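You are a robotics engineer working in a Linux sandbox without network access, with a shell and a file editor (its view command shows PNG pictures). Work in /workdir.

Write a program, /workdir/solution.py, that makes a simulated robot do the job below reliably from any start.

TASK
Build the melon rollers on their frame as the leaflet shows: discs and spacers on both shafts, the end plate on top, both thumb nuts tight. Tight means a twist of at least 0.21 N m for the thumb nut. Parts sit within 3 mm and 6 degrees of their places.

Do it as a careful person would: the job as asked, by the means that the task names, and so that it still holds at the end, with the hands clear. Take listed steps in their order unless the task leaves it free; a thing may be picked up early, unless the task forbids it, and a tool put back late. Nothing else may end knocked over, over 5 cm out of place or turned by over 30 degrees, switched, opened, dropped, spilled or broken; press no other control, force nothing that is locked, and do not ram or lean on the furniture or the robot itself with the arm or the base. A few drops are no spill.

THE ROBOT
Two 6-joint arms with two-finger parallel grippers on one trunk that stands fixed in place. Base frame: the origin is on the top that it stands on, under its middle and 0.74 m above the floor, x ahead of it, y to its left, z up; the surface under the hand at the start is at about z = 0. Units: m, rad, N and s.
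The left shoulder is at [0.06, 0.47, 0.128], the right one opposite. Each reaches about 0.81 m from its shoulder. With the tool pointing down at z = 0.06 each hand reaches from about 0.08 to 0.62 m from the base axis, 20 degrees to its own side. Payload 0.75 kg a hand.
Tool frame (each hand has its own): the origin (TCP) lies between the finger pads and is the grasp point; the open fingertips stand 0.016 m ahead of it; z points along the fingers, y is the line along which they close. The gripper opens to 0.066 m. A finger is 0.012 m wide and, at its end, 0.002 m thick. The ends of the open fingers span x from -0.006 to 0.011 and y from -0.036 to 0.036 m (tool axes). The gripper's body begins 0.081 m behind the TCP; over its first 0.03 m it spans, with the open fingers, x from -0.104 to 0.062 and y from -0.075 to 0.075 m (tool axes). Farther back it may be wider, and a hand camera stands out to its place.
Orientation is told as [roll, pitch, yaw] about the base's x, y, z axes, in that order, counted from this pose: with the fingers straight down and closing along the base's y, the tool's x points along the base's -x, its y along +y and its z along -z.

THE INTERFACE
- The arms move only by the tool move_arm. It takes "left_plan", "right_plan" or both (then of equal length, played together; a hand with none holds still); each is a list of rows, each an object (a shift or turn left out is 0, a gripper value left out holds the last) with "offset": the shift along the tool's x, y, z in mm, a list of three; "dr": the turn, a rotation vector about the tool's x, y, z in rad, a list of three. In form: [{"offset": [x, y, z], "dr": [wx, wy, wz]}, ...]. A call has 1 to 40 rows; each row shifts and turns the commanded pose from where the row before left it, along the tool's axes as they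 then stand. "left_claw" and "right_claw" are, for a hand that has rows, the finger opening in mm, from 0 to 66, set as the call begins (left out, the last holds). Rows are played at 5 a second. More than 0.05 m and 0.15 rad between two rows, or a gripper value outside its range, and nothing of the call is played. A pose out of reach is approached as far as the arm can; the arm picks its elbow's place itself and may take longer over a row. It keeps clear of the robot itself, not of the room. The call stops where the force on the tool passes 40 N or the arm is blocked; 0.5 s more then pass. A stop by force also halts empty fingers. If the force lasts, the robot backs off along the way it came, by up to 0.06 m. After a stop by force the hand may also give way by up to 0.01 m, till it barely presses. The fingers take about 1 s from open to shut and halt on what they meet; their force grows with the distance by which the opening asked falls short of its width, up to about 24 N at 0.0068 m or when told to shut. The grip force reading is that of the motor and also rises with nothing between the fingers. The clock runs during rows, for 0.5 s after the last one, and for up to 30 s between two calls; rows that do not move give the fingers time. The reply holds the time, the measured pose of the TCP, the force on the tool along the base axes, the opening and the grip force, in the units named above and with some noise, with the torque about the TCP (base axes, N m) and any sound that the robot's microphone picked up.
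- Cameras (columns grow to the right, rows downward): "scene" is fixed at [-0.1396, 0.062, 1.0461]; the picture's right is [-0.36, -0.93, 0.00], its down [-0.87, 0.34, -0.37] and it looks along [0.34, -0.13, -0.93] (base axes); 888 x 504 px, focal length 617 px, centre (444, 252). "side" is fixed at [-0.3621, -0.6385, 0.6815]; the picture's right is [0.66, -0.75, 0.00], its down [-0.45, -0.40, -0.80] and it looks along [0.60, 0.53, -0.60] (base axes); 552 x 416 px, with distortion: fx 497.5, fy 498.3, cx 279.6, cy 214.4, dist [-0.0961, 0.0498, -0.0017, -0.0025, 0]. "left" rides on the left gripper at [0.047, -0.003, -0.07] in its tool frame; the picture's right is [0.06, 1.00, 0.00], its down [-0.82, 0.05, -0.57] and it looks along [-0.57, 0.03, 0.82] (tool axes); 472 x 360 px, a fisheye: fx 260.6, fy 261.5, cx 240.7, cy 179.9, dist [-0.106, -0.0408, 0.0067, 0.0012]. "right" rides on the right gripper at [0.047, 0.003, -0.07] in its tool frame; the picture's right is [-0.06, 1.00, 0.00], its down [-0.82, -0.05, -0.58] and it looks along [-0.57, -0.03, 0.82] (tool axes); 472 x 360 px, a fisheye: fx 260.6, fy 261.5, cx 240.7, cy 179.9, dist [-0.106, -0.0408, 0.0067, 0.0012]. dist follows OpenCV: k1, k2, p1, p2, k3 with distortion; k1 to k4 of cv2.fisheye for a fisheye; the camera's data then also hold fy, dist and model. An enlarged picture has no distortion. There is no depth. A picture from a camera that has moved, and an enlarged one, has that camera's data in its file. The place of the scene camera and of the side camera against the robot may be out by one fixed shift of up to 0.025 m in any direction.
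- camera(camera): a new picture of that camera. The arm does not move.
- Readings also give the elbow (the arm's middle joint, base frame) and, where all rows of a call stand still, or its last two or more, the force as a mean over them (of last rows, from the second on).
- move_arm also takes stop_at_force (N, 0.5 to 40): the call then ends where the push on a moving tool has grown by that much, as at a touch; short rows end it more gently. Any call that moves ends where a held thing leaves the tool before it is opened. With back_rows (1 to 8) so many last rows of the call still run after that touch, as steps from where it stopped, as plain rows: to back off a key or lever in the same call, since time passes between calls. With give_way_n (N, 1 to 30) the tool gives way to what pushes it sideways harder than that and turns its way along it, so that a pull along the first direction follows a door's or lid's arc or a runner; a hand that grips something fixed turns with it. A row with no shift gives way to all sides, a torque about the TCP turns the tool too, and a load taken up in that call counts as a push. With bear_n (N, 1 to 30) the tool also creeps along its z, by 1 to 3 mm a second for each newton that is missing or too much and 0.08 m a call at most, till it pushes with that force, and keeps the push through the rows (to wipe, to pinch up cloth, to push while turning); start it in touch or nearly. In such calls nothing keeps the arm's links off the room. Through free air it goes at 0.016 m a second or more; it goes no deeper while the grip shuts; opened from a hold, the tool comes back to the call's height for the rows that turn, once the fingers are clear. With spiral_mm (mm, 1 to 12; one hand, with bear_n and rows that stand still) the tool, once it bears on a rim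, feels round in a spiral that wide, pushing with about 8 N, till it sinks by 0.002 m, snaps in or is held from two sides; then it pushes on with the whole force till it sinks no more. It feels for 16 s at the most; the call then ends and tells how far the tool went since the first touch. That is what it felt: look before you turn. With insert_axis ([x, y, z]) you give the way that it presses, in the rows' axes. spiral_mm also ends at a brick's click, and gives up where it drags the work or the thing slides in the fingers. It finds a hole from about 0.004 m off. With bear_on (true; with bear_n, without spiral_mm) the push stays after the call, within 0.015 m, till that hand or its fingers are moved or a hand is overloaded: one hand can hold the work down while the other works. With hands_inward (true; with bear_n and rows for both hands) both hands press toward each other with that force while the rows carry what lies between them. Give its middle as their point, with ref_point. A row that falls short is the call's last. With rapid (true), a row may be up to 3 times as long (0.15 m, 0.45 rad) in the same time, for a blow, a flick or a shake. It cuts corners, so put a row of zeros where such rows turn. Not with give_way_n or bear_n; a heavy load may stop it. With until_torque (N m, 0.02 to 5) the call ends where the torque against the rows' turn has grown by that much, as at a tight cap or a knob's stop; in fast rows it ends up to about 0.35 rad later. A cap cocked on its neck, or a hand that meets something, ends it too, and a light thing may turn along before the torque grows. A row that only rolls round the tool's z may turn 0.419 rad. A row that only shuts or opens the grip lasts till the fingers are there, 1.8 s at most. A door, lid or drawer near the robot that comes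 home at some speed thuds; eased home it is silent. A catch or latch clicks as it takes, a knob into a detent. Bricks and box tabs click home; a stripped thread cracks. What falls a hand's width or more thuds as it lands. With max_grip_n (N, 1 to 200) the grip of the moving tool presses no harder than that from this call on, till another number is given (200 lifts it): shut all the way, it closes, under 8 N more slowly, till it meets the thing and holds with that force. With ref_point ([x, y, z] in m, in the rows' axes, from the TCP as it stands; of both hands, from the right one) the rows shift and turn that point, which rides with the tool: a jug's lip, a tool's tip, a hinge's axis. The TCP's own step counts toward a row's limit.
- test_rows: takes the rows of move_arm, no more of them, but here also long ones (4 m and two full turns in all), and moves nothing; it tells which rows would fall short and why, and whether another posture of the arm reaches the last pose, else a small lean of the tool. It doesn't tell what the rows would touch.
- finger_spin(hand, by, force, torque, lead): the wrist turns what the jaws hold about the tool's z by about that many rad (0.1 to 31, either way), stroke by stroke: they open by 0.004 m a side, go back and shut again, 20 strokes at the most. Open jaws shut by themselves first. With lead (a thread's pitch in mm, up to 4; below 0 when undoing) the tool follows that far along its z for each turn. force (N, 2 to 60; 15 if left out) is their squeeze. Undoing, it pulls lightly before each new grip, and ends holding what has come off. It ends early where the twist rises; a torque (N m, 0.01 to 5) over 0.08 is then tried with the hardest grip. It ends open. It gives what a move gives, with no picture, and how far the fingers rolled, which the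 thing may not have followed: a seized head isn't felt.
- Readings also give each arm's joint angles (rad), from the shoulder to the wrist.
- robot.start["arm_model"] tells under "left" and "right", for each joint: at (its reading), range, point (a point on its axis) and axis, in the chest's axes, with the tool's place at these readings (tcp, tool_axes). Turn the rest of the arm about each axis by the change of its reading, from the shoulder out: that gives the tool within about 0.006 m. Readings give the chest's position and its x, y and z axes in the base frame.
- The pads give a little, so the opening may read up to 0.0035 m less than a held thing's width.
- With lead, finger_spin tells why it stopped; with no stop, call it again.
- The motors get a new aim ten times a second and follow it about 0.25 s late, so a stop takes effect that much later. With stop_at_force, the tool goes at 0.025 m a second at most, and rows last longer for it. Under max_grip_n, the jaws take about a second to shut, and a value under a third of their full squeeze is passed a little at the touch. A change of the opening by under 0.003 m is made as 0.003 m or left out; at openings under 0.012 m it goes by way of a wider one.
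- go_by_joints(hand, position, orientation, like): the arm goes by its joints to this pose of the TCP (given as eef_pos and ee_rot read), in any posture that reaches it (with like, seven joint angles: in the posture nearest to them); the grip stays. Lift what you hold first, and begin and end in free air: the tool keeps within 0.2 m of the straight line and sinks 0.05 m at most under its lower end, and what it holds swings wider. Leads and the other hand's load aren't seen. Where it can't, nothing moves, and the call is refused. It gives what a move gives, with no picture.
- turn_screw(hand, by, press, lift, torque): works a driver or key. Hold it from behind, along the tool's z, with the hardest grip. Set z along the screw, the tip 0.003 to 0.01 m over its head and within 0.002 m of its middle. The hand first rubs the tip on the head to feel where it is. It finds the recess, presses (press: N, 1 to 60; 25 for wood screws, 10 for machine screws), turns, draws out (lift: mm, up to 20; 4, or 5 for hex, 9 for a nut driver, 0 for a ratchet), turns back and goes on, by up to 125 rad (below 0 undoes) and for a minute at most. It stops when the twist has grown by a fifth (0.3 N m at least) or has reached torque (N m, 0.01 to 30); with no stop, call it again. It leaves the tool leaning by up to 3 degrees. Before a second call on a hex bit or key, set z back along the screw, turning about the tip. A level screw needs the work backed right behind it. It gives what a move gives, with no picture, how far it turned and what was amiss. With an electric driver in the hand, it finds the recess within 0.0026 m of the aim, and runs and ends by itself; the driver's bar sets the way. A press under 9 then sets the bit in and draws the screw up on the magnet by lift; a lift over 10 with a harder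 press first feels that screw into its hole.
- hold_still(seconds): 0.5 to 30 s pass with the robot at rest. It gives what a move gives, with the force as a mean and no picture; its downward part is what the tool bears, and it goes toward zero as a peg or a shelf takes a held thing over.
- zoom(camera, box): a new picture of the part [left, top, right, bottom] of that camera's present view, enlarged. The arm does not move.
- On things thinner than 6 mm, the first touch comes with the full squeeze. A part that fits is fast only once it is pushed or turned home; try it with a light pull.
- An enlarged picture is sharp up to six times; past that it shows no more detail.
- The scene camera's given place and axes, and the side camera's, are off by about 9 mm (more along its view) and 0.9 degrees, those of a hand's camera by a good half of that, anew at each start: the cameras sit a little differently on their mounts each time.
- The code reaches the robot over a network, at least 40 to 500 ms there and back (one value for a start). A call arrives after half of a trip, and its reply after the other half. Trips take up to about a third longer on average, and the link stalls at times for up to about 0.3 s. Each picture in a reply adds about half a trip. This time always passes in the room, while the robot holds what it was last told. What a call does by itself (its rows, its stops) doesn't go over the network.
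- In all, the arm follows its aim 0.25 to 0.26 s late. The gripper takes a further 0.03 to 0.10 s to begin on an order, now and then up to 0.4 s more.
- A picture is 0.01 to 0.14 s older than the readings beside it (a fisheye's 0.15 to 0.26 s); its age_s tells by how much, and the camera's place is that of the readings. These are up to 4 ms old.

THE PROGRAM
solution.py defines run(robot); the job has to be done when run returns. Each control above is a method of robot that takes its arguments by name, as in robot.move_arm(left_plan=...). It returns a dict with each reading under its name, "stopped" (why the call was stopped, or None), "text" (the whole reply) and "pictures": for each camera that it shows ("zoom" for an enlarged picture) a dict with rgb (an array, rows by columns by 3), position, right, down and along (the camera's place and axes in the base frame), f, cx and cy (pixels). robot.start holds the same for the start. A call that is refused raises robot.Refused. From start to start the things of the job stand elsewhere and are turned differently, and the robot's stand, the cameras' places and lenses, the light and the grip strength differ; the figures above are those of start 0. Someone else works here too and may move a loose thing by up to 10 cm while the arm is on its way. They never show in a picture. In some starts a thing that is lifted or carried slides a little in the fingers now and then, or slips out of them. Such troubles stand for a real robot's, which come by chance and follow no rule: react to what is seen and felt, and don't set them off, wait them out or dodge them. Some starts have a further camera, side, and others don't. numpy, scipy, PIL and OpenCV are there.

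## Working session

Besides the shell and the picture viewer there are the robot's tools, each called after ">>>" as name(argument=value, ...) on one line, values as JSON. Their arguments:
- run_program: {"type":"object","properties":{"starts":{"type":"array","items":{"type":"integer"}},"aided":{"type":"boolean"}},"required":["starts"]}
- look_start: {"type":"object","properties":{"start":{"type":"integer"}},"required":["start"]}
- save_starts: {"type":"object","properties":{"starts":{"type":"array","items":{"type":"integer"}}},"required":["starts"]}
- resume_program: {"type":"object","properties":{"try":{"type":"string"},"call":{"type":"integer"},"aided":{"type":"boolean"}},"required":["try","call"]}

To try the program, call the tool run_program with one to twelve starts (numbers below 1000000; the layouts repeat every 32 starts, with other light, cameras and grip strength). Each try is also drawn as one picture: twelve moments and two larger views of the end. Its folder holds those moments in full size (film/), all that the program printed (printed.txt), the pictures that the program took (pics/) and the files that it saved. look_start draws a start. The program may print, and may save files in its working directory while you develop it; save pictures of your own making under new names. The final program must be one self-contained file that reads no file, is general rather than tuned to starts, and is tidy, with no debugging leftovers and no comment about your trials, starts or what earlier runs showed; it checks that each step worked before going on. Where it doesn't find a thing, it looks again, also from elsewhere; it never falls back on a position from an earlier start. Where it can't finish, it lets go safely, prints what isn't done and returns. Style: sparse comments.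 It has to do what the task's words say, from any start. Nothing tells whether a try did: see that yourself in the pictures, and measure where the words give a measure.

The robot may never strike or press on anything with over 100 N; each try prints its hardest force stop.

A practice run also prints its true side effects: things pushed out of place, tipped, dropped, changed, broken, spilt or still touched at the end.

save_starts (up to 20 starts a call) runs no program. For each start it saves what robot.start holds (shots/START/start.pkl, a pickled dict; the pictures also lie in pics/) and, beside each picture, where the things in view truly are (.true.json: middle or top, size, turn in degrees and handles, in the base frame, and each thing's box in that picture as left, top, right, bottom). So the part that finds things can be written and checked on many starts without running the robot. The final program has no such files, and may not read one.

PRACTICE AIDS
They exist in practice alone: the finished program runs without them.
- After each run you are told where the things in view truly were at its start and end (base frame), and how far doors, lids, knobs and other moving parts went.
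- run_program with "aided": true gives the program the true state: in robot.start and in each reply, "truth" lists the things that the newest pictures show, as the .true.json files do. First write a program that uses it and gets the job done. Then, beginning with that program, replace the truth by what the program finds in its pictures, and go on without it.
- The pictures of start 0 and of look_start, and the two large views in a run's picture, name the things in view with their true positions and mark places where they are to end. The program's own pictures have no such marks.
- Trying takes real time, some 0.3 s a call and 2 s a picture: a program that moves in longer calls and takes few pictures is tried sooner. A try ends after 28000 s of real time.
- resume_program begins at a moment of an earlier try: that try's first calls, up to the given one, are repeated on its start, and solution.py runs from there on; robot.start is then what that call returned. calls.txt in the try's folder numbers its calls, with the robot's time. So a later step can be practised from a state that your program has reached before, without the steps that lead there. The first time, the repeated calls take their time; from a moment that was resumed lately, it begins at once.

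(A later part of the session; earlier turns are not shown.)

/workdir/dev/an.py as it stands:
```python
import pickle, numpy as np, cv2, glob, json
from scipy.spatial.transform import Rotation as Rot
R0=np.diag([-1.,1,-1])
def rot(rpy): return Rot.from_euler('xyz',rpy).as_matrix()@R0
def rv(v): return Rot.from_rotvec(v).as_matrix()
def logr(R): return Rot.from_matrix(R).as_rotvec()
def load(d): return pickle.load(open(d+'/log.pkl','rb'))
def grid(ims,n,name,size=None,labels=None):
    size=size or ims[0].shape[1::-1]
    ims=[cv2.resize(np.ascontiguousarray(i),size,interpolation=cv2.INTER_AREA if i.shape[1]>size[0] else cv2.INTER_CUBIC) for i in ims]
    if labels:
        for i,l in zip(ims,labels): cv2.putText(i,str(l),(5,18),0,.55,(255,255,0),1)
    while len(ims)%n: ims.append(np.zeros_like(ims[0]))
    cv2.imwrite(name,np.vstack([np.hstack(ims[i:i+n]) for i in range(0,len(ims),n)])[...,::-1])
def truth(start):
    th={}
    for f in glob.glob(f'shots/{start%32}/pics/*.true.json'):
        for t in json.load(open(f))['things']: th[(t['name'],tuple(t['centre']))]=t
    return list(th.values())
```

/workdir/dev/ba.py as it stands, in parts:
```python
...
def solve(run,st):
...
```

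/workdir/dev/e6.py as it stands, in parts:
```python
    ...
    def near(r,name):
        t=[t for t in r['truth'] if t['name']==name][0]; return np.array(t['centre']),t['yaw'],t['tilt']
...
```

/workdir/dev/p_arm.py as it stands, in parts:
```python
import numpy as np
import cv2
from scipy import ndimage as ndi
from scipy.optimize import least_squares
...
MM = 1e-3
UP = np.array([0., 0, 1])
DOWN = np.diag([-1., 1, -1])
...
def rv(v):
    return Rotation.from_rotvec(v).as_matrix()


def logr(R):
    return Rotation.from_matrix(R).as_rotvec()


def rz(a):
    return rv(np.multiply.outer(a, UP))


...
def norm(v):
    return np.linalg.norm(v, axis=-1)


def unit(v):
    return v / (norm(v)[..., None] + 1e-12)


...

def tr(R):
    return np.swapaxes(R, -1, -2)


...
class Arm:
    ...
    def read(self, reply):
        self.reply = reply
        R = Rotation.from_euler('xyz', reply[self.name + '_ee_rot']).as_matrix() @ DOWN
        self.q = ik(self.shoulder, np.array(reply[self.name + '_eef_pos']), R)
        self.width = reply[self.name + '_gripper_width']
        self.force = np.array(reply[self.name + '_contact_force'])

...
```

>>> run_program(starts=[8,19,22,27,13])

```text
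start 8: the program ran to its end; ended at 119 s after 56 calls; force stops 0; side effects: none; picture: runs/016_start8/film.png
truly, at the start (base frame, m): large disc middle [0.33, -0.09, 0.009], turned 30.0 degrees; large disc middle [0.23, 0.284, 0.009], turned -177.0 degrees; medium disc middle [0.23, -0.473, 0.009], turned -44.0 degrees; medium disc middle [0.102, 0.181, 0.009], turned 62.0 degrees; small disc middle [0.199, 0.177, 0.009], turned 16.0 degrees; small disc middle [0.151, -0.176, 0.009], turned 149.0 degrees; spacer sleeve middle [0.351, 0.228, 0.01], turned -150.0 degrees; spacer sleeve middle [0.108, 0.305, 0.01], turned -6.0 degrees; small disc middle [0.341, -0.224, 0.009], turned -34.0 degrees; small disc middle [0.346, 0.031, 0.009], turned -48.0 degrees; medium disc middle [-0.105, 0.042, 0.009], turned 155.0 degrees; medium disc middle [0.225, -0.344, 0.009], turned 167.0 degrees; large disc middle [0.153, 0.106, 0.009], turned -80.0 degrees; large disc middle [0.056, -0.314, 0.009], turned -19.0 degrees; end plate middle [0.222, -0.022, 0.006], turned 76.0 degrees; thumb nut middle [0.322, 0.125, 0.009], turned 77.0 degrees
truly, at the end (base frame, m): large disc middle [0.33, -0.09, 0.009], turned 30.0 degrees; large disc middle [0.23, 0.284, 0.009], turned -177.0 degrees; medium disc middle [0.23, -0.473, 0.009], turned -44.0 degrees; medium disc middle [0.102, 0.181, 0.009], turned 62.0 degrees; small disc middle [0.199, 0.177, 0.009], turned 16.0 degrees; small disc middle [0.151, -0.176, 0.009], turned 149.0 degrees; spacer sleeve middle [0.351, 0.228, 0.01], turned -150.0 degrees; spacer sleeve middle [0.108, 0.305, 0.01], turned -6.0 degrees; small disc middle [0.341, -0.224, 0.009], turned -34.0 degrees; small disc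 middle [0.346, 0.031, 0.009], turned -48.0 degrees; medium disc middle [-0.105, 0.042, 0.009], turned 155.0 degrees; medium disc middle [0.225, -0.344, 0.009], turned 167.0 degrees; large disc middle [0.153, 0.106, 0.009], turned -80.0 degrees; large disc middle [0.056, -0.314, 0.009], turned -19.0 degrees; end plate middle [0.222, -0.022, 0.006], turned 76.0 degrees; thumb nut middle [0.322, 0.125, 0.009], turned 77.0 degrees

start 19: the program ran to its end; ended at 116 s after 56 calls; force stops 0; side effects: none; picture: runs/016_start19/film.png
truly, at the start (base frame, m): large disc middle [0.354, 0.04, 0.009], turned 154.0 degrees; large disc middle [0.508, 0.28, 0.009], turned 79.0 degrees; medium disc middle [0.38, -0.178, 0.009], turned -69.0 degrees; medium disc middle [0.478, 0.136, 0.009], turned 63.0 degrees; small disc middle [0.177, 0.091, 0.009], turned 123.0 degrees; small disc middle [0.107, -0.225, 0.009], turned 130.0 degrees; spacer sleeve middle [0.408, 0.405, 0.01], turned -27.0 degrees; spacer sleeve middle [0.251, 0.299, 0.01], turned 99.0 degrees; small disc middle [0.166, -0.159, 0.009], turned -110.0 degrees; small disc middle [0.442, -0.263, 0.009], turned 91.0 degrees; medium disc middle [0.331, 0.261, 0.009], turned -69.0 degrees; medium disc middle [0.372, -0.085, 0.009], turned -52.0 degrees; large disc middle [0.365, 0.161, 0.009], turned 25.0 degrees; large disc middle [0.469, -0.433, 0.009], turned 122.0 degrees; end plate middle [0.454, -0.02, 0.006], turned 90.0 degrees; thumb nut middle [0.177, 0.266, 0.009], turned 52.0 degrees
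truly, at the end (base frame, m): large disc middle [0.354, 0.04, 0.009], turned 154.0 degrees; large disc middle [0.508, 0.28, 0.009], turned 79.0 degrees; medium disc middle [0.38, -0.178, 0.009], turned -69.0 degrees; medium disc middle [0.478, 0.136, 0.009], turned 63.0 degrees; small disc middle [0.177, 0.091, 0.009], turned 123.0 degrees; small disc middle [0.107, -0.225, 0.009], turned 130.0 degrees; spacer sleeve middle [0.408, 0.405, 0.01], turned -27.0 degrees; spacer sleeve middle [0.251, 0.299, 0.01], turned 99.0 degrees; small disc middle [0.166, -0.159, 0.009], turned -110.0 degrees; small disc middle [0.442, -0.263, 0.009], turned 91.0 degrees; medium disc middle [0.331, 0.261, 0.009], turned -69.0 degrees; medium disc middle [0.372, -0.085, 0.009], turned -52.0 degrees; large disc middle [0.365, 0.161, 0.009], turned 25.0 degrees; large disc middle [0.469, -0.433, 0.009], turned 122.0 degrees; end plate middle [0.454, -0.02, 0.006], turned 90.0 degrees; thumb nut middle [0.177, 0.266, 0.009], turned 52.0 degrees

start 22: the program ran to its end; ended at 124 s after 56 calls; force stops 0; side effects: none; picture: runs/016_start22/film.png
truly, at the start (base frame, m): large disc middle [0.222, -0.12, 0.009], turned -68.0 degrees; large disc middle [0.273, 0.086, 0.009], turned -18.0 degrees; medium disc middle [0.184, -0.29, 0.009], turned 170.0 degrees; medium disc middle [0.35, 0.363, 0.009], turned 160.0 degrees; small disc middle [0.275, 0.2, 0.009], turned 71.0 degrees; small disc middle [0.25, -0.23, 0.009], turned 173.0 degrees; spacer sleeve middle [0.367, 0.074, 0.01], turned 179.0 degrees; spacer sleeve middle [0.243, 0.333, 0.01], turned 34.0 degrees; small disc middle [0.326, -0.32, 0.009], turned -14.0 degrees; small disc middle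 [0.354, -0.18, 0.009], turned -151.0 degrees; medium disc middle [0.016, 0.243, 0.009], turned -99.0 degrees; medium disc middle [0.077, -0.305, 0.009], turned -4.0 degrees; large disc middle [0.417, 0.251, 0.009], turned 61.0 degrees; large disc middle [0.092, -0.231, 0.009], turned -74.0 degrees; end plate middle [0.361, -0.045, 0.006], turned -68.0 degrees; thumb nut middle [0.068, 0.175, 0.009], turned 142.0 degrees
truly, at the end (base frame, m): large disc middle [0.222, -0.12, 0.009], turned -68.0 degrees; large disc middle [0.273, 0.086, 0.009], turned -18.0 degrees; medium disc middle [0.184, -0.29, 0.009], turned 170.0 degrees; medium disc middle [0.35, 0.363, 0.009], turned 160.0 degrees; small disc middle [0.275, 0.2, 0.009], turned 71.0 degrees; small disc middle [0.25, -0.23, 0.009], turned 173.0 degrees; spacer sleeve middle [0.367, 0.074, 0.01], turned 179.0 degrees; spacer sleeve middle [0.243, 0.333, 0.01], turned 34.0 degrees; small disc middle [0.326, -0.32, 0.009], turned -14.0 degrees; small disc middle [0.354, -0.18, 0.009], turned -151.0 degrees; medium disc middle [0.016, 0.243, 0.009], turned -99.0 degrees; medium disc middle [0.077, -0.305, 0.009], turned -4.0 degrees; large disc middle [0.417, 0.251, 0.009], turned 61.0 degrees; large disc middle [0.092, -0.231, 0.009], turned -74.0 degrees; end plate middle [0.361, -0.045, 0.006], turned -68.0 degrees; thumb nut middle [0.068, 0.175, 0.009], turned 142.0 degrees

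start 27: the program ran to its end; ended at 115 s after 56 calls; force stops 0; side effects: none; picture: runs/016_start27/film.png
truly, at the start (base frame, m): large disc middle [0.122, -0.171, 0.009], turned 19.0 degrees; large disc middle [0.285, 0.188, 0.009], turned -111.0 degrees; medium disc middle [0.264, -0.33, 0.009], turned -111.0 degrees; medium disc middle [0.07, 0.161, 0.009], turned 7.0 degrees; small disc middle [0.353, 0.275, 0.009], turned 147.0 degrees; small disc middle [0.595, -0.206, 0.009], turned -14.0 degrees; spacer sleeve middle [0.504, 0.36, 0.01], turned -155.0 degrees; spacer sleeve middle [0.512, 0.262, 0.01], turned -113.0 degrees; small disc middle [0.418, -0.157, 0.009], turned 123.0 degrees; small disc middle [0.404, -0.269, 0.009], turned 105.0 degrees; medium disc middle [0.194, 0.256, 0.009], turned 163.0 degrees; medium disc middle [0.192, -0.043, 0.009], turned -115.0 degrees; large disc middle [0.442, 0.143, 0.009], turned 42.0 degrees; large disc middle [0.373, -0.458, 0.009], turned -81.0 degrees; end plate middle [0.403, -0.001, 0.006], turned -90.0 degrees; thumb nut middle [0.338, 0.381, 0.009], turned -130.0 degrees
truly, at the end (base frame, m): large disc middle [0.122, -0.171, 0.009], turned 19.0 degrees; large disc middle [0.285, 0.188, 0.009], turned -111.0 degrees; medium disc middle [0.264, -0.33, 0.009], turned -111.0 degrees; medium disc middle [0.07, 0.161, 0.009], turned 7.0 degrees; small disc middle [0.353, 0.275, 0.009], turned 147.0 degrees; small disc middle [0.595, -0.206, 0.009], turned -14.0 degrees; spacer sleeve middle [0.504, 0.36, 0.01], turned -155.0 degrees; spacer sleeve middle [0.512, 0.262, 0.01], turned -113.0 degrees; small disc middle [0.418, -0.157, 0.009], turned 123.0 degrees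; small disc middle [0.404, -0.269, 0.009], turned 105.0 degrees; medium disc middle [0.194, 0.256, 0.009], turned 163.0 degrees; medium disc middle [0.192, -0.043, 0.009], turned -115.0 degrees; large disc middle [0.442, 0.143, 0.009], turned 42.0 degrees; large disc middle [0.373, -0.458, 0.009], turned -81.0 degrees; end plate middle [0.403, -0.001, 0.006], turned -90.0 degrees; thumb nut middle [0.338, 0.381, 0.009], turned -130.0 degrees

start 13: the program ran to its end; ended at 129 s after 56 calls; force stops 0; side effects: none; picture: runs/016_start13/film.png
truly, at the start (base frame, m): large disc middle [0.401, -0.524, 0.009], turned 66.0 degrees; large disc middle [0.294, 0.048, 0.009], turned -130.0 degrees; medium disc middle [0.415, -0.311, 0.009], turned 140.0 degrees; medium disc middle [0.369, -0.158, 0.009], turned -116.0 degrees; small disc middle [0.381, -0.057, 0.009], turned 0.0 degrees; small disc middle [0.131, -0.288, 0.009], turned 159.0 degrees; spacer sleeve middle [0.112, 0.005, 0.01], turned -44.0 degrees; spacer sleeve middle [0.474, 0.238, 0.01], turned 165.0 degrees; small disc middle [0.196, -0.399, 0.009], turned 158.0 degrees; small disc middle [0.358, -0.412, 0.009], turned -35.0 degrees; medium disc middle [0.211, 0.297, 0.009], turned 61.0 degrees; medium disc middle [0.173, -0.069, 0.009], turned -76.0 degrees; large disc middle [0.232, 0.196, 0.009], turned -73.0 degrees; large disc middle [0.296, -0.29, 0.009], turned 7.0 degrees; end plate middle [0.469, -0.13, 0.006], turned 69.0 degrees; thumb nut middle [0.391, 0.098, 0.009], turned 93.0 degrees
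truly, at the end (base frame, m): large disc middle [0.401, -0.524, 0.009], turned 66.0 degrees; large disc middle [0.294, 0.048, 0.009], turned -130.0 degrees; medium disc middle [0.415, -0.311, 0.009], turned 140.0 degrees; medium disc middle [0.369, -0.158, 0.009], turned -116.0 degrees; small disc middle [0.381, -0.057, 0.009], turned 0.0 degrees; small disc middle [0.131, -0.288, 0.009], turned 159.0 degrees; spacer sleeve middle [0.112, 0.005, 0.01], turned -44.0 degrees; spacer sleeve middle [0.474, 0.238, 0.01], turned 165.0 degrees; small disc middle [0.196, -0.399, 0.009], turned 158.0 degrees; small disc middle [0.358, -0.412, 0.009], turned -35.0 degrees; medium disc middle [0.211, 0.297, 0.009], turned 61.0 degrees; medium disc middle [0.173, -0.069, 0.009], turned -76.0 degrees; large disc middle [0.232, 0.196, 0.009], turned -73.0 degrees; large disc middle [0.296, -0.29, 0.009], turned 7.0 degrees; end plate middle [0.469, -0.13, 0.006], turned 69.0 degrees; thumb nut middle [0.391, 0.098, 0.009], turned 93.0 degrees
```

```bash
cd /workdir; cat > dev/p_see.py <<'EOF'


Shape = namedtuple('Shape', 'radius height hole profile')


def round_shape(radius, height, hole, profile):
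    """Sizes in mm; the profile holds the (radius, depth) corners that can form the silhouette."""
    return Shape(radius * MM, height * MM, hole * MM, np.array(profile) * MM)


def disc_shape(r):
    return round_shape(r, 17, 6.7, [(r - 1.7, 0), (r, 2), (r, 15), (r - 1.7, 17)])


SHAPES = {
    'large disc': disc_shape(26), 'medium disc': disc_shape(22), 'small disc': disc_shape(18),
    'spacer': round_shape(13, 20, 6.7, [(12.5, 0), (13, .5), (13, 19.5), (12.5, 20)]),
    'thumb nut': round_shape(15, 17, 4.2, [(14, 0), (14.8, 1.5), (14.8, 11)]),
    'end plate': round_shape(28, 12, 4.7, [(28, 0), (28, 12)]),
}
PLATE_END, SPAN = .078, .044
SHOULDER_TOP, STUB_TOP = .136, .160


def ring(radius, count, centre=(0, 0, 0)):
    angle = np.arange(count) * 2 * np.pi / count
    out = np.stack([np.cos(angle), np.sin(angle), 0 * angle], -1)
    return out * radius + centre, out


def outline(kind, eye):
    """Points and outward normals of the edges seen from the eye; the origin is the middle of the top."""
    if kind in ('stub', 'stub in plate'):
        foot = (.006, SHOULDER_TOP) if kind == 'stub' else (.0047, SHOULDER_TOP + .012)
        edges = [ring(.0031, 40), ring(.004, 24, -.0009 * UP), ring(foot[0], 24, (foot[1] - STUB_TOP) * UP)]
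    elif kind == 'end plate':
        shape = SHAPES[kind]
        edges = [ring(shape.hole, 20, (side * SPAN, 0, 0)) for side in (-1, 1)]
        for out in ring(1, 4)[1]:
            half, along = np.array([PLATE_END, shape.radius, 0]), np.cross(UP, out)
            points = half * (out + np.linspace(-.9, .9, 12 + 8 * round(abs(out[1])))[:, None] * along)
            edges.append((points, points * 0 + out))
            if (eye - half * out) @ out > .2 * eye[2]:
                edges.append((points[::2] - shape.height * UP, points[::2] * 0 + out))
    else:
        shape = SHAPES[kind]
        rim, out = ring(shape.radius, 56)
        slope = ((eye - rim) * out).sum(1) / eye[2]
        corner = shape.profile[np.argmax(shape.profile[:, 0] + shape.profile[:, 1] * slope[:, None], 1)]
        edges = [ring(shape.hole, 28), (out * corner[:, :1] - UP * corner[:, 1:], out)]
        if 'disc' not in kind:
            edges.append((out[slope > .15] * shape.profile[0, 0], out[slope > .15]))
    return [np.vstack(part) for part in zip(*edges)]


def sample(image, uv):
    flat = np.clip(uv, -9, 9999).astype(np.float32).reshape(-1, uv.shape[-2], 2)
    values = cv2.remap(image, flat, None, cv2.INTER_LINEAR)
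    return values.reshape(uv.shape[:-1] + image.shape[2:])


class Picture:
    """A pinhole picture; t and R place its camera in the base frame."""

    def __init__(self, data):
        self.f, self.centre = data['f'], np.array([data['cx'], data['cy']]) - .5
        self.t, self.R = camera_pose(data)
        self.rgb = cv2.GaussianBlur(data['rgb'].astype(np.float32), (0, 0), .7)
        gx, gy = (cv2.Sobel(self.rgb, -1, *d, scale=.125) for d in ((1, 0), (0, 1)))
        xx, xy, yy = (gx * gx).sum(2), (gx * gy).sum(2), (gy * gy).sum(2)
        self.noise = max(np.median(xx + yy), .1) ** .5
        self.edges = np.dstack([xx - yy, 2 * xy]) / (xx + yy + (2.5 * self.noise) ** 2)[..., None]

    def pixels(self, points):
        x = (points - self.t) @ self.R
        return x[..., :2] / np.maximum(x[..., 2:], 1e-3) * self.f + self.centre

    def rays(self, uv):
        xy = (uv - self.centre) / self.f
        return unit(np.concatenate([xy, np.ones_like(xy[..., :1])], -1))

    def shows(self, points, margin=2):
        uv = self.pixels(points)
        return ((uv > margin) & (uv < np.array(self.rgb.shape[1::-1]) - 1 - margin)).all(-1)

    def drawn(self, kind, p, R):
        """The outline at this pose: offsets from p, pixels, and normals in the picture."""
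        points, out = outline(kind, (self.t - p) @ R)
        points = points @ R.T
        uv = self.pixels(p + points)
        along = unit(self.pixels(p + points + np.cross(UP, out) @ R.T * 1e-4) - uv)
        return points, uv, along[:, ::-1] * [1, -1]

    def match(self, kind, p, R, shifts=np.zeros((1, 3))):
        """How well (0 to 1) the picture's edges run along the outline, for each shift."""
        points, _, n = self.drawn(kind, p, R)
        seen = sample(self.edges, self.pixels(p + shifts[:, None] + points))
        return (seen * np.c_[n[:, 0] ** 2 - n[:, 1] ** 2, 2 * n[:, 0] * n[:, 1]]).sum(2).mean(1)

    def fit(self, kind, p, R, slack, reach=2 * MM):
        """Draws the outline onto the nearest edges. The slack is the doubt in the six degrees of freedom."""
        moved, slack = np.zeros(6), np.array(slack)
        scale = self.f / ((p - self.t) @ self.R[:, 2])
        for width in np.maximum(reach * scale * np.array([1, .6, .35, .2, .1, .1]), 1.2):
            points, uv, n = self.drawn(kind, p, R)
            steps = np.arange(-int(4 * width) - 1, int(4 * width) + 2) / 2
            across = uv[:, None] + n[:, None] * steps[:, None]
            rise = norm(sample(self.rgb, across + .7 * n[:, None]) - sample(self.rgb, across - .7 * n[:, None]))
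            peak = (rise[:, 1:-1] >= rise[:, :-2]) & (rise[:, 1:-1] > rise[:, 2:])
            worth = peak * (rise ** 2 / (rise ** 2 + (6 * self.noise) ** 2) * np.exp(-.5 * (steps / width) ** 2))[:, 1:-1]
            k, i = worth.argmax(1), np.arange(len(uv))
            a, b, c = rise[i, k], rise[i, k + 1], rise[i, k + 2]
            miss = steps[k + 1] + .25 * np.clip((a - c) / np.minimum(a - 2 * b + c, -1e-6), -1, 1)
            worth = worth[i, k] * self.shows(p + points)
            x = (p + points - self.t) @ self.R
            pull = np.c_[n, -(n * x[:, :2]).sum(1) / x[:, 2]] @ self.R.T * self.f / x[:, 2:]
            J, step = np.c_[pull, np.cross(points, pull)], np.zeros(6)
            for spread in (width, .6 * width, .4 * width):
                weight = worth / (1 + ((miss - J @ step) / spread) ** 2) / 2
                step = np.linalg.solve(J.T * weight @ J + np.diag(slack ** -2), J.T * weight @ miss - moved / slack ** 2)
            p, R, moved = p + step[:3], rv(step[3:]) @ R, moved + step
        _, uv, n = self.drawn(kind, p, R)
        aligned = (sample(self.edges, uv) * np.c_[n[:, 0] ** 2 - n[:, 1] ** 2, 2 * n[:, 0] * n[:, 1]]).sum(1)
        return p, R, np.mean(np.maximum(aligned, 0) / (1 + (miss / max(1.2, .4 * MM * scale)) ** 4) * (worth > 0))
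EOF
python3 - <<'EOF'
s=open('/workdir/dev/p_arm.py').read()
s=s.replace("import numpy as np\nimport cv2\n","from collections import namedtuple\n\nimport cv2\nimport numpy as np\n")
s=s.replace("def fk(","""def camera_pose(data):
    u, _, v = np.linalg.svd(np.array([data['right'], data['down'], data['along']]).T)
    return np.array(data['position'], float), u @ v


def fk(""")
open('/workdir/dev/p_arm.py','w').write(s)
EOF
cat > dev/env.py <<'EOF'
import sys,os,pickle,glob,json,time
sys.path.insert(0,'/workdir/dev')
from an import load,grid,truth
for f in ('p_arm','p_see','p_cal','p_plan','p_job'):
    if os.path.exists(f'/workdir/dev/{f}.py'): exec(compile(open(f'/workdir/dev/{f}.py').read(),f,'exec'))
np.set_printoptions(linewidth=200,suppress=True,precision=2)
def overlay(P,items,size=400,pad=1.25):
    uv=np.vstack([P.drawn(*i)[1] for i in items]); c=(uv.min(0)+uv.max(0))/2; h=max((uv.max(0)-uv.min(0)).max()/2*pad,10); k=size/2/h
    M=np.array([[k,0,size/2-k*c[0]],[0,k,size/2-k*c[1]]]); im=cv2.warpAffine(P.rgb,M,(size,size),flags=cv2.INTER_CUBIC)
    im=np.clip(im*min(200/np.percentile(im,97),2.5),0,255).astype(np.uint8)
    for u in uv@M[:,:2].T+M[:,2]: cv2.circle(im,tuple(np.int32(u*16)),16,(255,0,255),-1,cv2.LINE_AA,4)
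    return im
EOF
cat > tmp/t1.py <<'EOF'
exec(open('/workdir/dev/env.py').read())
ims=[];lab=[]
def box(a,n): g=np.linspace(-a,a,n); return np.array([[x,y,0] for x in g for y in g])
for d,i,kind in (('009',1,'large disc'),('009',7,'medium disc'),('009',13,'small disc'),('010',13,'thumb nut'),('010',4,'end plate'),('008',6,'stub'),('010',12,'stub in plate'),('010',9,'thumb nut')):
    s,L=load(f'runs/{d}_start0'); l=L[i]; P=Picture(l['pic']); p,R=fk(np.array([.06,-.47,.128]),l['q'])
    Ru=R@DOWN; g=p-.002*UP; sl=[.01,.01,.01,.1,.1,.001]
    if kind=='end plate': g=p-.007*UP; sl[5]=.1
    if 'stub' in kind: g=np.array([.2255,-.0936,.16]); Ru=np.eye(3); sl[3:5]=[.03,.03]
    if i==9: g=np.array([.3397,-.349,.017]); Ru=np.eye(3); sl[3:5]=[.03,.03]
    best=max(((P.match(kind,g+z*UP,Ru@rz(a),box(.016,41)).max(),z,a) for z in np.arange(-.012,.013,.003) for a in (np.arange(-.1,.11,.02) if kind=='end plate' else [0])))
    g=g+best[1]*UP; Ru=Ru@rz(best[2]); g=g+box(.016,41)[P.match(kind,g,Ru,box(.016,41)).argmax()]
    c,Rc,q=P.fit(kind,g,Ru,sl); print(kind,round(best[0],2),(c-p)@R*1e3,np.degrees(logr(Ru.T@Rc)),round(q,2),P.noise)
    ims.append(overlay(P,[(kind,c,Rc)],440)); lab.append(kind)
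grid(ims,4,'tmp/a.png',labels=lab)
EOF
python3 tmp/t1.py
```

```text
large disc 0.68 [-4.56  1.66  6.78] [ 1.24 -3.29 -0.05] 0.6 0.83449113
medium disc 0.72 [-5.23  3.01  6.04] [-1.73 -5.27 -0.03] 0.67 0.9546919
small disc 0.71 [-5.03  2.7   5.64] [-2.5  -3.77 -0.01] 0.61 0.8597091
thumb nut 0.34 [-2.45  2.04  3.48] [ 0.81  0.07 -0.02] 0.56 0.8403415
end plate 0.65 [-3.38  2.34  8.8 ] [-0.03 -0.67 -0.13] 0.85 1.1078352
stub 0.5 [41.69  3.07 33.8 ] [-0.15 -0.41 -0.  ] 0.82 0.93265444
stub in plate 0.61 [43.78  1.84 34.41] [-0.76 -1.   -0.  ] 0.84 0.7393284
thumb nut 0.74 [-3.99  3.05 53.14] [-0.27  0.15  0.  ] 0.74 0.84108675
```

View /workdir/tmp/a.png

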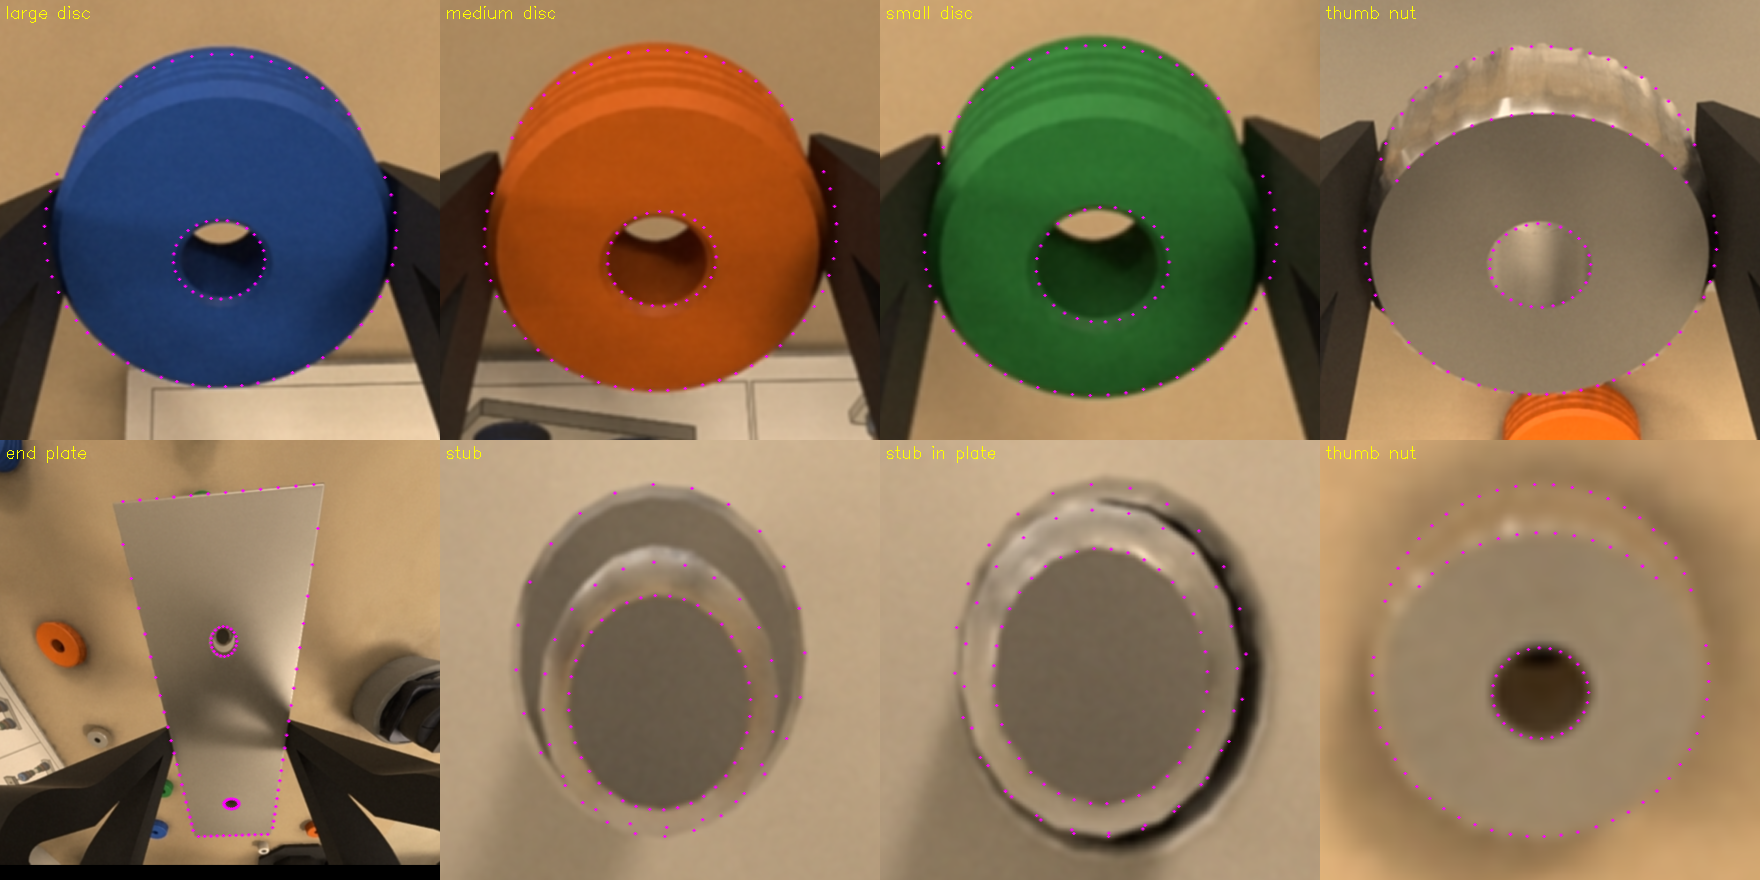

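```bash
cd /workdir; cat > tmp/t2.py <<'EOF'
exec(open('/workdir/dev/env.py').read())
from scipy.optimize import minimize
for i,kind,r in ((1,'large disc',26),(7,'medium disc',22),(13,'small disc',18)):
    s,L=load('runs/009_start0'); l=L[i]; P=Picture(l['pic']); p,R=fk(np.array([.06,-.47,.128]),l['q']); Ru=R@DOWN@rv([0,-.008,0])
    def pts(x,rr,dd,ang): 
        o=np.c_[np.cos(ang),np.sin(ang),0*ang]; return p+R@np.r_[x,3.6]*MM+(o*rr*MM-UP*dd*MM)@Ru.T
    def prof(x,dd,ang,rs):
        im=np.array([sample(P.rgb,P.pixels(pts(x,q,dd,ang))) for q in rs]); return norm(np.gradient(im,axis=0))
    far=np.radians(np.linspace(-60,60,30)); near=far+np.pi; al=np.radians(np.arange(0,360,8))
    rs=np.arange(r-5,r+1,.05)
    def top(x): return -np.sqrt(prof(x,0,np.r_[near,near],rs)).mean(1)[:70].max()-np.sqrt(prof(x,0,al,np.arange(6,8,.05))).mean(1).max()
    G=[(a,b) for a in np.arange(-5,-1,.3) for b in np.arange(1,4,.3)]; x=np.array(min(G,key=top)); print(kind,x)
    def pk(g,rs): g=g.mean(1); k=[j for j in range(1,len(g)-1) if g[j]>g[j-1] and g[j]>=g[j+1] and g[j]>.12*g.max()]; return [(round(rs[j],2),round(float(g[j]),2)) for j in k]
    rs=np.arange(r-5,r+14,.05); hs=np.arange(5,9,.05)
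    print(' hole far',pk(prof(x,0,far,hs),hs),'side',pk(prof(x,0,np.r_[far[10:20]+1.57,far[10:20]-1.57],hs),hs))
    print(' far',pk(prof(x,0,far[8:22],rs),rs)); print(' near',pk(prof(x,0,near[12:18],rs),rs),'slope',(((P.t-pts(x,r,0,near[14:15])[0])@Ru)/((P.t-pts(x,r,0,near[14:15])[0])@Ru)[2]))
    print(' side',pk(prof(x,0,np.radians([55,60,-55,-60.]),rs),rs))
EOF
python3 tmp/t2.py
```

```text
large disc [-2.3  2.2]
 hole far [(np.float64(6.3), 2.42), (np.float64(7.8), 0.32), (np.float64(8.15), 0.41)] side [(np.float64(5.95), 2.35), (np.float64(6.9), 1.38)]
 far [(np.float64(24.65), 7.78), (np.float64(24.8), 7.64), (np.float64(25.7), 1.57), (np.float64(26.0), 1.38), (np.float64(26.25), 1.18), (np.float64(26.5), 1.13), (np.float64(39.4), 1.26), (np.float64(39.7), 2.15)]
 near [(np.float64(23.3), 2.89), (np.float64(25.3), 2.14), (np.float64(26.1), 1.68), (np.float64(26.65), 1.43), (np.float64(27.15), 1.33), (np.float64(27.65), 1.42), (np.float64(29.0), 9.63)] slope [-0.31 -0.01  1.  ]
 side [(np.float64(24.0), 7.51), (np.float64(31.5), 1.94), (np.float64(31.85), 3.64), (np.float64(32.0), 3.43), (np.float64(32.3), 2.72), (np.float64(32.7), 0.98), (np.float64(35.55), 1.05), (np.float64(35.75), 1.76), (np.float64(35.9), 2.55), (np.float64(36.05), 2.45), (np.float64(36.2), 2.57), (np.float64(36.55), 1.28), (np.float64(36.65), 1.41)]
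medium disc [-3.8  2.5]
 hole far [(np.float64(6.35), 3.99), (np.float64(7.65), 0.51), (np.float64(7.75), 0.52), (np.float64(8.15), 0.63)] side [(np.float64(6.0), 3.79), (np.float64(6.95), 2.16)]
 far [(np.float64(21.1), 6.89), (np.float64(21.6), 3.58), (np.float64(26.0), 1.51), (np.float64(26.25), 2.64), (np.float64(26.4), 3.03), (np.float64(26.55), 3.17), (np.float64(26.8), 2.47), (np.float64(26.95), 2.38), (np.float64(27.15), 1.79), (np.float64(27.4), 1.9), (np.float64(27.9), 1.1), (np.float64(28.15), 1.0), (np.float64(29.25), 0.91), (np.float64(29.4), 0.86), (np.float64(29.5), 0.92), (np.float64(29.85), 1.53), (np.float64(30.1), 1.55), (np.float64(30.2), 1.55), (np.float64(30.45), 1.7), (np.float64(30.65), 1.58), (np.float64(30.75), 1.83), (np.float64(31.2), 1.55), (np.float64(31.4), 1.35), (np.float64(31.5), 1.3)]
 near [(np.float64(19.7), 3.95), (np.float64(21.85), 3.1), (np.float64(22.9), 2.4), (np.float64(23.45), 2.79), (np.float64(24.05), 2.48), (np.float64(24.6), 2.59), (np.float64(25.1), 2.31), (np.float64(25.6), 2.18), (np.float64(26.35), 5.98)] slope [-0.38 -0.01  1.  ]
 side [(np.float64(20.4), 4.95), (np.float64(22.25), 0.6), (np.float64(23.75), 0.62), (np.float64(24.35), 0.76), (np.float64(24.5), 0.65), (np.float64(24.75), 0.64), (np.float64(24.95), 1.38), (np.float64(25.05), 1.53), (np.float64(25.25), 1.34), (np.float64(25.5), 1.4), (np.float64(25.85), 1.15), (np.float64(26.05), 1.31), (np.float64(26.85), 1.16), (np.float64(27.25), 2.35), (np.float64(27.5), 2.44), (np.float64(27.65), 2.63), (np.float64(27.75), 2.81), (np.float64(28.0), 2.0), (np.float64(28.1), 1.99), (np.float64(28.45), 1.26), (np.float64(28.65), 1.12), (np.float64(29.9), 0.7), (np.float64(30.25), 2.29), (np.float64(30.4), 2.64), (np.float64(30.75), 4.31), (np.float64(30.9), 4.94), (np.float64(31.25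), 3.88), (np.float64(31.5), 2.29), (np.float64(31.65), 0.93), (np.float64(31.9), 0.6)]
small disc [-3.5  2.2]
 hole far [(np.float64(6.25), 2.35), (np.float64(8.1), 0.46), (np.float64(8.2), 0.47)] side [(np.float64(5.9), 2.06), (np.float64(6.85), 1.38)]
 far [(np.float64(17.15), 7.78)]
 near [(np.float64(15.75), 2.85), (np.float64(18.0), 2.08), (np.float64(19.15), 1.68), (np.float64(19.75), 1.98), (np.float64(20.45), 1.95), (np.float64(21.0), 1.87), (np.float64(21.65), 1.89), (np.float64(22.2), 1.85), (np.float64(22.9), 8.59), (np.float64(23.1), 8.79)] slope [-0.43 -0.01  1.  ]
 side [(np.float64(16.5), 8.78), (np.float64(20.6), 1.27), (np.float64(20.75), 1.23), (np.float64(21.0), 3.31), (np.float64(21.15), 3.51), (np.float64(21.4), 3.55), (np.float64(21.5), 3.49), (np.float64(21.85), 1.63), (np.float64(22.0), 1.35), (np.float64(22.7), 1.23), (np.float64(23.1), 2.67), (np.float64(23.25), 2.47), (np.float64(23.55), 3.13), (np.float64(23.65), 3.09), (np.float64(24.05), 2.05)]
```

```bash
cd /workdir; python3 - <<'EOF'
s=open('dev/p_see.py').read()
s=s.replace("return round_shape(r, 17, 6.7, [(r - 1.7, 0), (r, 2), (r, 15), (r - 1.7, 17)])","return round_shape(r, 17, 6.6, [(r - 1.6, 0), (r - .15, 2.1), (r - .15, 14.7), (r - 1.6, 17)])")
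s=s.replace("def outline(kind, eye):","def outline(kind, eye, held):")
s=s.replace("""        edges = [ring(shape.hole, 28), (out * corner[:, :1] - UP * corner[:, 1:], out)]
        if 'disc' not in kind:
            edges.append((out[slope > .15] * shape.profile[0, 0], out[slope > .15]))
""","""        free = abs(out[:, 1]) < (.88 if held else 2)
        near = free & (slope > .15)
        edges = [ring(shape.hole, 28), ((out * corner[:, :1] - UP * corner[:, 1:])[free], out[free]),
                 (out[near] * shape.profile[0, 0], out[near])]
""")
s=s.replace("def __init__(self, data):\n","def __init__(self, data, holding=False):\n        self.holding = holding\n")
s=s.replace("outline(kind, (self.t - p) @ R)","outline(kind, (self.t - p) @ R, self.holding)")
s=s.replace("""            worth = peak * (rise ** 2 / (rise ** 2 + (6 * self.noise) ** 2) * np.exp(-.5 * (steps / width) ** 2))[:, 1:-1]
            k, i = worth.argmax(1), np.arange(len(uv))
""","""            merit = peak * (rise ** .7 * np.exp(-.5 * (steps / width) ** 2))[:, 1:-1]
            k, i = merit.argmax(1), np.arange(len(uv))
""").replace("worth = worth[i, k] * self.shows(p + points)","worth = peak[i, k] * self.shows(p + points) * b ** 2 / (b ** 2 + (5 * self.noise) ** 2)")
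s=s.replace("ring(.004, 24, -.0009 * UP)","ring(.00395, 24, -.0011 * UP)")
open('dev/p_see.py','w').write(s)
EOF
sed -i "s/P=Picture(l\['pic'\]);/P=Picture(l['pic'],i!=9);/" tmp/t1.py; python3 tmp/t1.py
```

```text
large disc 0.79 [-4.6   1.81  6.46] [ 0.99 -2.26 -0.04] 0.69 0.83449113
medium disc 0.77 [-5.1   2.87  4.76] [-1.33 -1.89 -0.02] 0.7 0.9546919
small disc 0.76 [-4.13  2.57  3.62] [-1.74 -0.72  0.02] 0.6 0.8597091
thumb nut 0.32 [-2.43  1.98  3.47] [ 0.38  0.17 -0.01] 0.63 0.8403415
end plate 0.65 [-3.38  2.33  8.8 ] [-0.02 -0.65 -0.13] 0.85 1.1078352
stub 0.49 [41.71  3.08 33.41] [-0.08 -0.54  0.  ] 0.81 0.93265444
stub in plate 0.63 [43.79  1.85 33.65] [-0.46 -0.7  -0.  ] 0.84 0.7393284
thumb nut 0.74 [-4.01  3.05 53.19] [-0.28  0.17  0.  ] 0.74 0.84108675
```

```bash
cd /workdir; cat > dev/p_cal.py <<'EOF'


Part = namedtuple('Part', 'kind p yaw score')
ON_TABLE = [3 * MM, 3 * MM, 3 * MM, .02, .02, .1]
FINGERTIP = np.array([.0075, .0, .016])


def plane(height, step):
    x, y = np.meshgrid(np.arange(-.18, .68, step), np.arange(-.62, .62, step), indexing='ij')
    return np.stack([x, y, 0 * x + height], -1)


def well_seen(picture, points):
    d = points - picture.t
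    return picture.shows(points) & (-d[..., 2] > .55 * norm(d)) & (picture.f > 380 * (d @ picture.R[:, 2]))


def chroma(rgb):
    logs = np.log(rgb + 8)
    return logs[..., [0, 2]] - logs[..., 1:2]


def table_colour(pictures):
    points = plane(0, .01)[10:60, 15:-15]
    colours = np.vstack([sample(p.rgb, p.pixels(points))[well_seen(p, points)] for p in pictures])
    return np.median(colours[colours.max(1) > .6 * np.percentile(colours.max(1), 75)], 0)


def kinds_by_colour(picture, top, table, R=np.eye(3)):
    colour = np.median(sample(picture.rgb, picture.pixels(top + ring(.0105, 24)[0] @ R.T)), 0)
    red, blue = chroma(colour) - chroma(table)
    if blue > .6 and red < -.4:
        return ['large disc']
    if red > .25 and blue < -.25:
        return ['medium disc']
    if red < -.5:
        return ['small disc']
    return ['spacer', 'thumb nut']


def shifts(reach, step=.5 * MM):
    x, y = np.meshgrid(*[np.arange(-reach, reach + step / 2, step)] * 2)
    return np.c_[x.ravel(), y.ravel(), 0 * x.ravel()]


def locate(picture, kind, p, R, reach, slack, step=.5 * MM):
    """Searches round p in the part's own plane, then fits."""
    grid = shifts(reach, step) @ R.T
    return picture.fit(kind, p + grid[picture.match(kind, p, R, grid).argmax()], R, slack)


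def find_parts(picture, table, slack=ON_TABLE):
    """Every part has a dark hole: tries the outlines at each one."""
    points = plane(.016, 1.5 * MM)
    light = np.log(sample(picture.rgb, picture.pixels(points)).max(2) + 5)
    light = cv2.GaussianBlur(light, (0, 0), .8)
    around = np.min([np.roll(light, np.int32(np.round(d[:2])), (0, 1)) for d in ring(6.3, 12)[0]], 0)
    depth = around - light
    spots = points[(depth > .15) & (depth == ndi.maximum_filter(depth, 9))]
    found, holes = [], []
    for spot in spots[well_seen(picture, spots)]:
        kinds, fits = kinds_by_colour(picture, spot, table), []
        at = lambda height: picture.t + (spot - picture.t) * (height - picture.t[2]) / (spot[2] - picture.t[2])
        for kind in kinds:
            p, _, score = locate(picture, kind, at(SHAPES[kind].height), np.eye(3), 4 * MM, slack, MM)
            fits.append(Part(kind, p, 0, score))
        found.append(max(fits, key=lambda part: part.score))
        if len(kinds) > 1:
            holes.append(at(SHAPES['end plate'].height))
    for a, b in combinations(holes, 2):
        if abs(norm(a - b) - 2 * SPAN) < 5 * MM:
            p, R, score = locate(picture, 'end plate', (a + b) / 2, rz(heading(a - b)), 3 * MM, slack, MM)
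            found.append(Part('end plate', p, heading(R[:, 0]), score))
    return [part for part in found if part.score > .45]


def fingertips(pictures):
    """Camera rays to the inner corners of the open fingertips, which are dark in every picture."""
    light = cv2.resize(np.max([p.rgb.max(2) for p in pictures], 0), None, fx=4, fy=4, interpolation=cv2.INTER_CUBIC)
    dark = light < cv2.threshold(np.uint8(np.clip(light, 0, 255)), 0, 255, cv2.THRESH_OTSU)[0] * .8
    labels, tips = ndi.label(dark)[0], []
    for side, half in zip((-1, 1), np.hsplit(labels, 2)):
        v, u = np.nonzero(labels == np.bincount(half[half > 0]).argmax())
        reach = -side * u - 1.2 * v
        tips.append(np.c_[u, v][reach > reach.max() - 1.5].mean(0))
    return pictures[0].rays((np.array(tips) + .5) / 4 - .5)
EOF
python3 - <<'EOF'
s=open('/workdir/dev/p_arm.py').read()
s=s.replace("from collections import namedtuple\n","from collections import namedtuple\nfrom itertools import combinations\n")
s=s.replace("def tr(R)","def heading(v):\n    return np.arctan2(v[..., 1], v[..., 0])\n\n\ndef tr(R)")
open('/workdir/dev/p_arm.py','w').write(s)
EOF
cat > tmp/t3.py <<'EOF'
exec(open('/workdir/dev/env.py').read())
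s,L=load('runs/008_start0'); l=L[2]; P=Picture(l['pic']); p,R=fk(np.array([.06,-.47,.128]),l['q']); d=fingertips([P])@P.R.T@R; t=(P.t-p)@R
print(l['w'],t*1e3,(t+d*((.0176-t[2])/d[:,2:]))*1e3)
for st in (8,19,22,5,27,4):
  s,L=load(f'runs/015_start{st}')
  for h in ('left','right'):
    F=[l for l in L if l['tag']=='fingers' and l['h']==h]; P=[Picture(l['pic']) for l in F]; p,R=fk(np.array([.06,.47 if h=='left' else -.47,.128]),F[0]['q'])
    d=fingertips(P)@P[0].R.T@R; t=(P[0].t-p)@R; X=(t+d*((.016-t[2])/d[:,2:]))*1e3; print(st,h,X.mean(0),norm(X[0]-X[1]).round(2),np.degrees(heading(X[1]-X[0])).round(1),(fingertips(P[:1])-fingertips(P[1:])).ravel()*100)
EOF
python3 tmp/t3.py
```

```text
0.066 [ 47.24   2.79 -70.71] [[  4.29 -31.08  17.6 ]
 [ 33.95  55.12  17.6 ]]
8 left [ 8.33 -4.55 16.  ] 61.17 90.0 [-86.6  -14.08   6.13  78.41  -2.85  10.44]
8 right [ 9.49 -4.44 16.  ] 71.05 89.6 [-0.    0.04  0.01  0.06 -0.01 -0.02]
19 left [ 6.23  7.75 16.  ] 59.17 90.5 [ 0.09 -0.02  0.02  0.07  0.11 -0.01]
19 right [ 3.97  0.1  16.  ] 63.48 89.6 [ 0.    0.    0.   -0.    0.01  0.  ]
22 left [11.42  3.95 16.  ] 67.19 89.9 [-48.48 -29.95  -4.67   0.     0.06   0.01]
22 right [ 3.59 -1.57 16.  ] 67.2 89.5 [-0.03  0.1   0.    0.19  0.05 -0.05]
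5 left [ 4.19 -0.11 16.  ] 62.66 90.2 [ 0.02 -0.05 -0.    0.04  0.02 -0.01]
5 right [10.25 -1.06 16.  ] 65.84 89.8 [-0.19  0.3  -0.01  3.68 -7.78 -3.59]
27 left [ 6.57 -4.17 16.  ] 70.8 90.3 [-0.02  0.04 -0.    0.18  0.28 -0.02]
27 right [ 9.01  4.07 16.  ] 62.58 90.1 [ 0.02  0.02  0.01 -0.02  0.02  0.01]
4 left [11.02 -3.46 16.  ] 70.44 90.9 [-0.59 -1.8  -0.72 -0.    0.02  0.01]
4 right [ 6.39 -2.16 16.  ] 67.89 89.7 [-0.06  0.13 -0.    0.04  0.01 -0.01]
```

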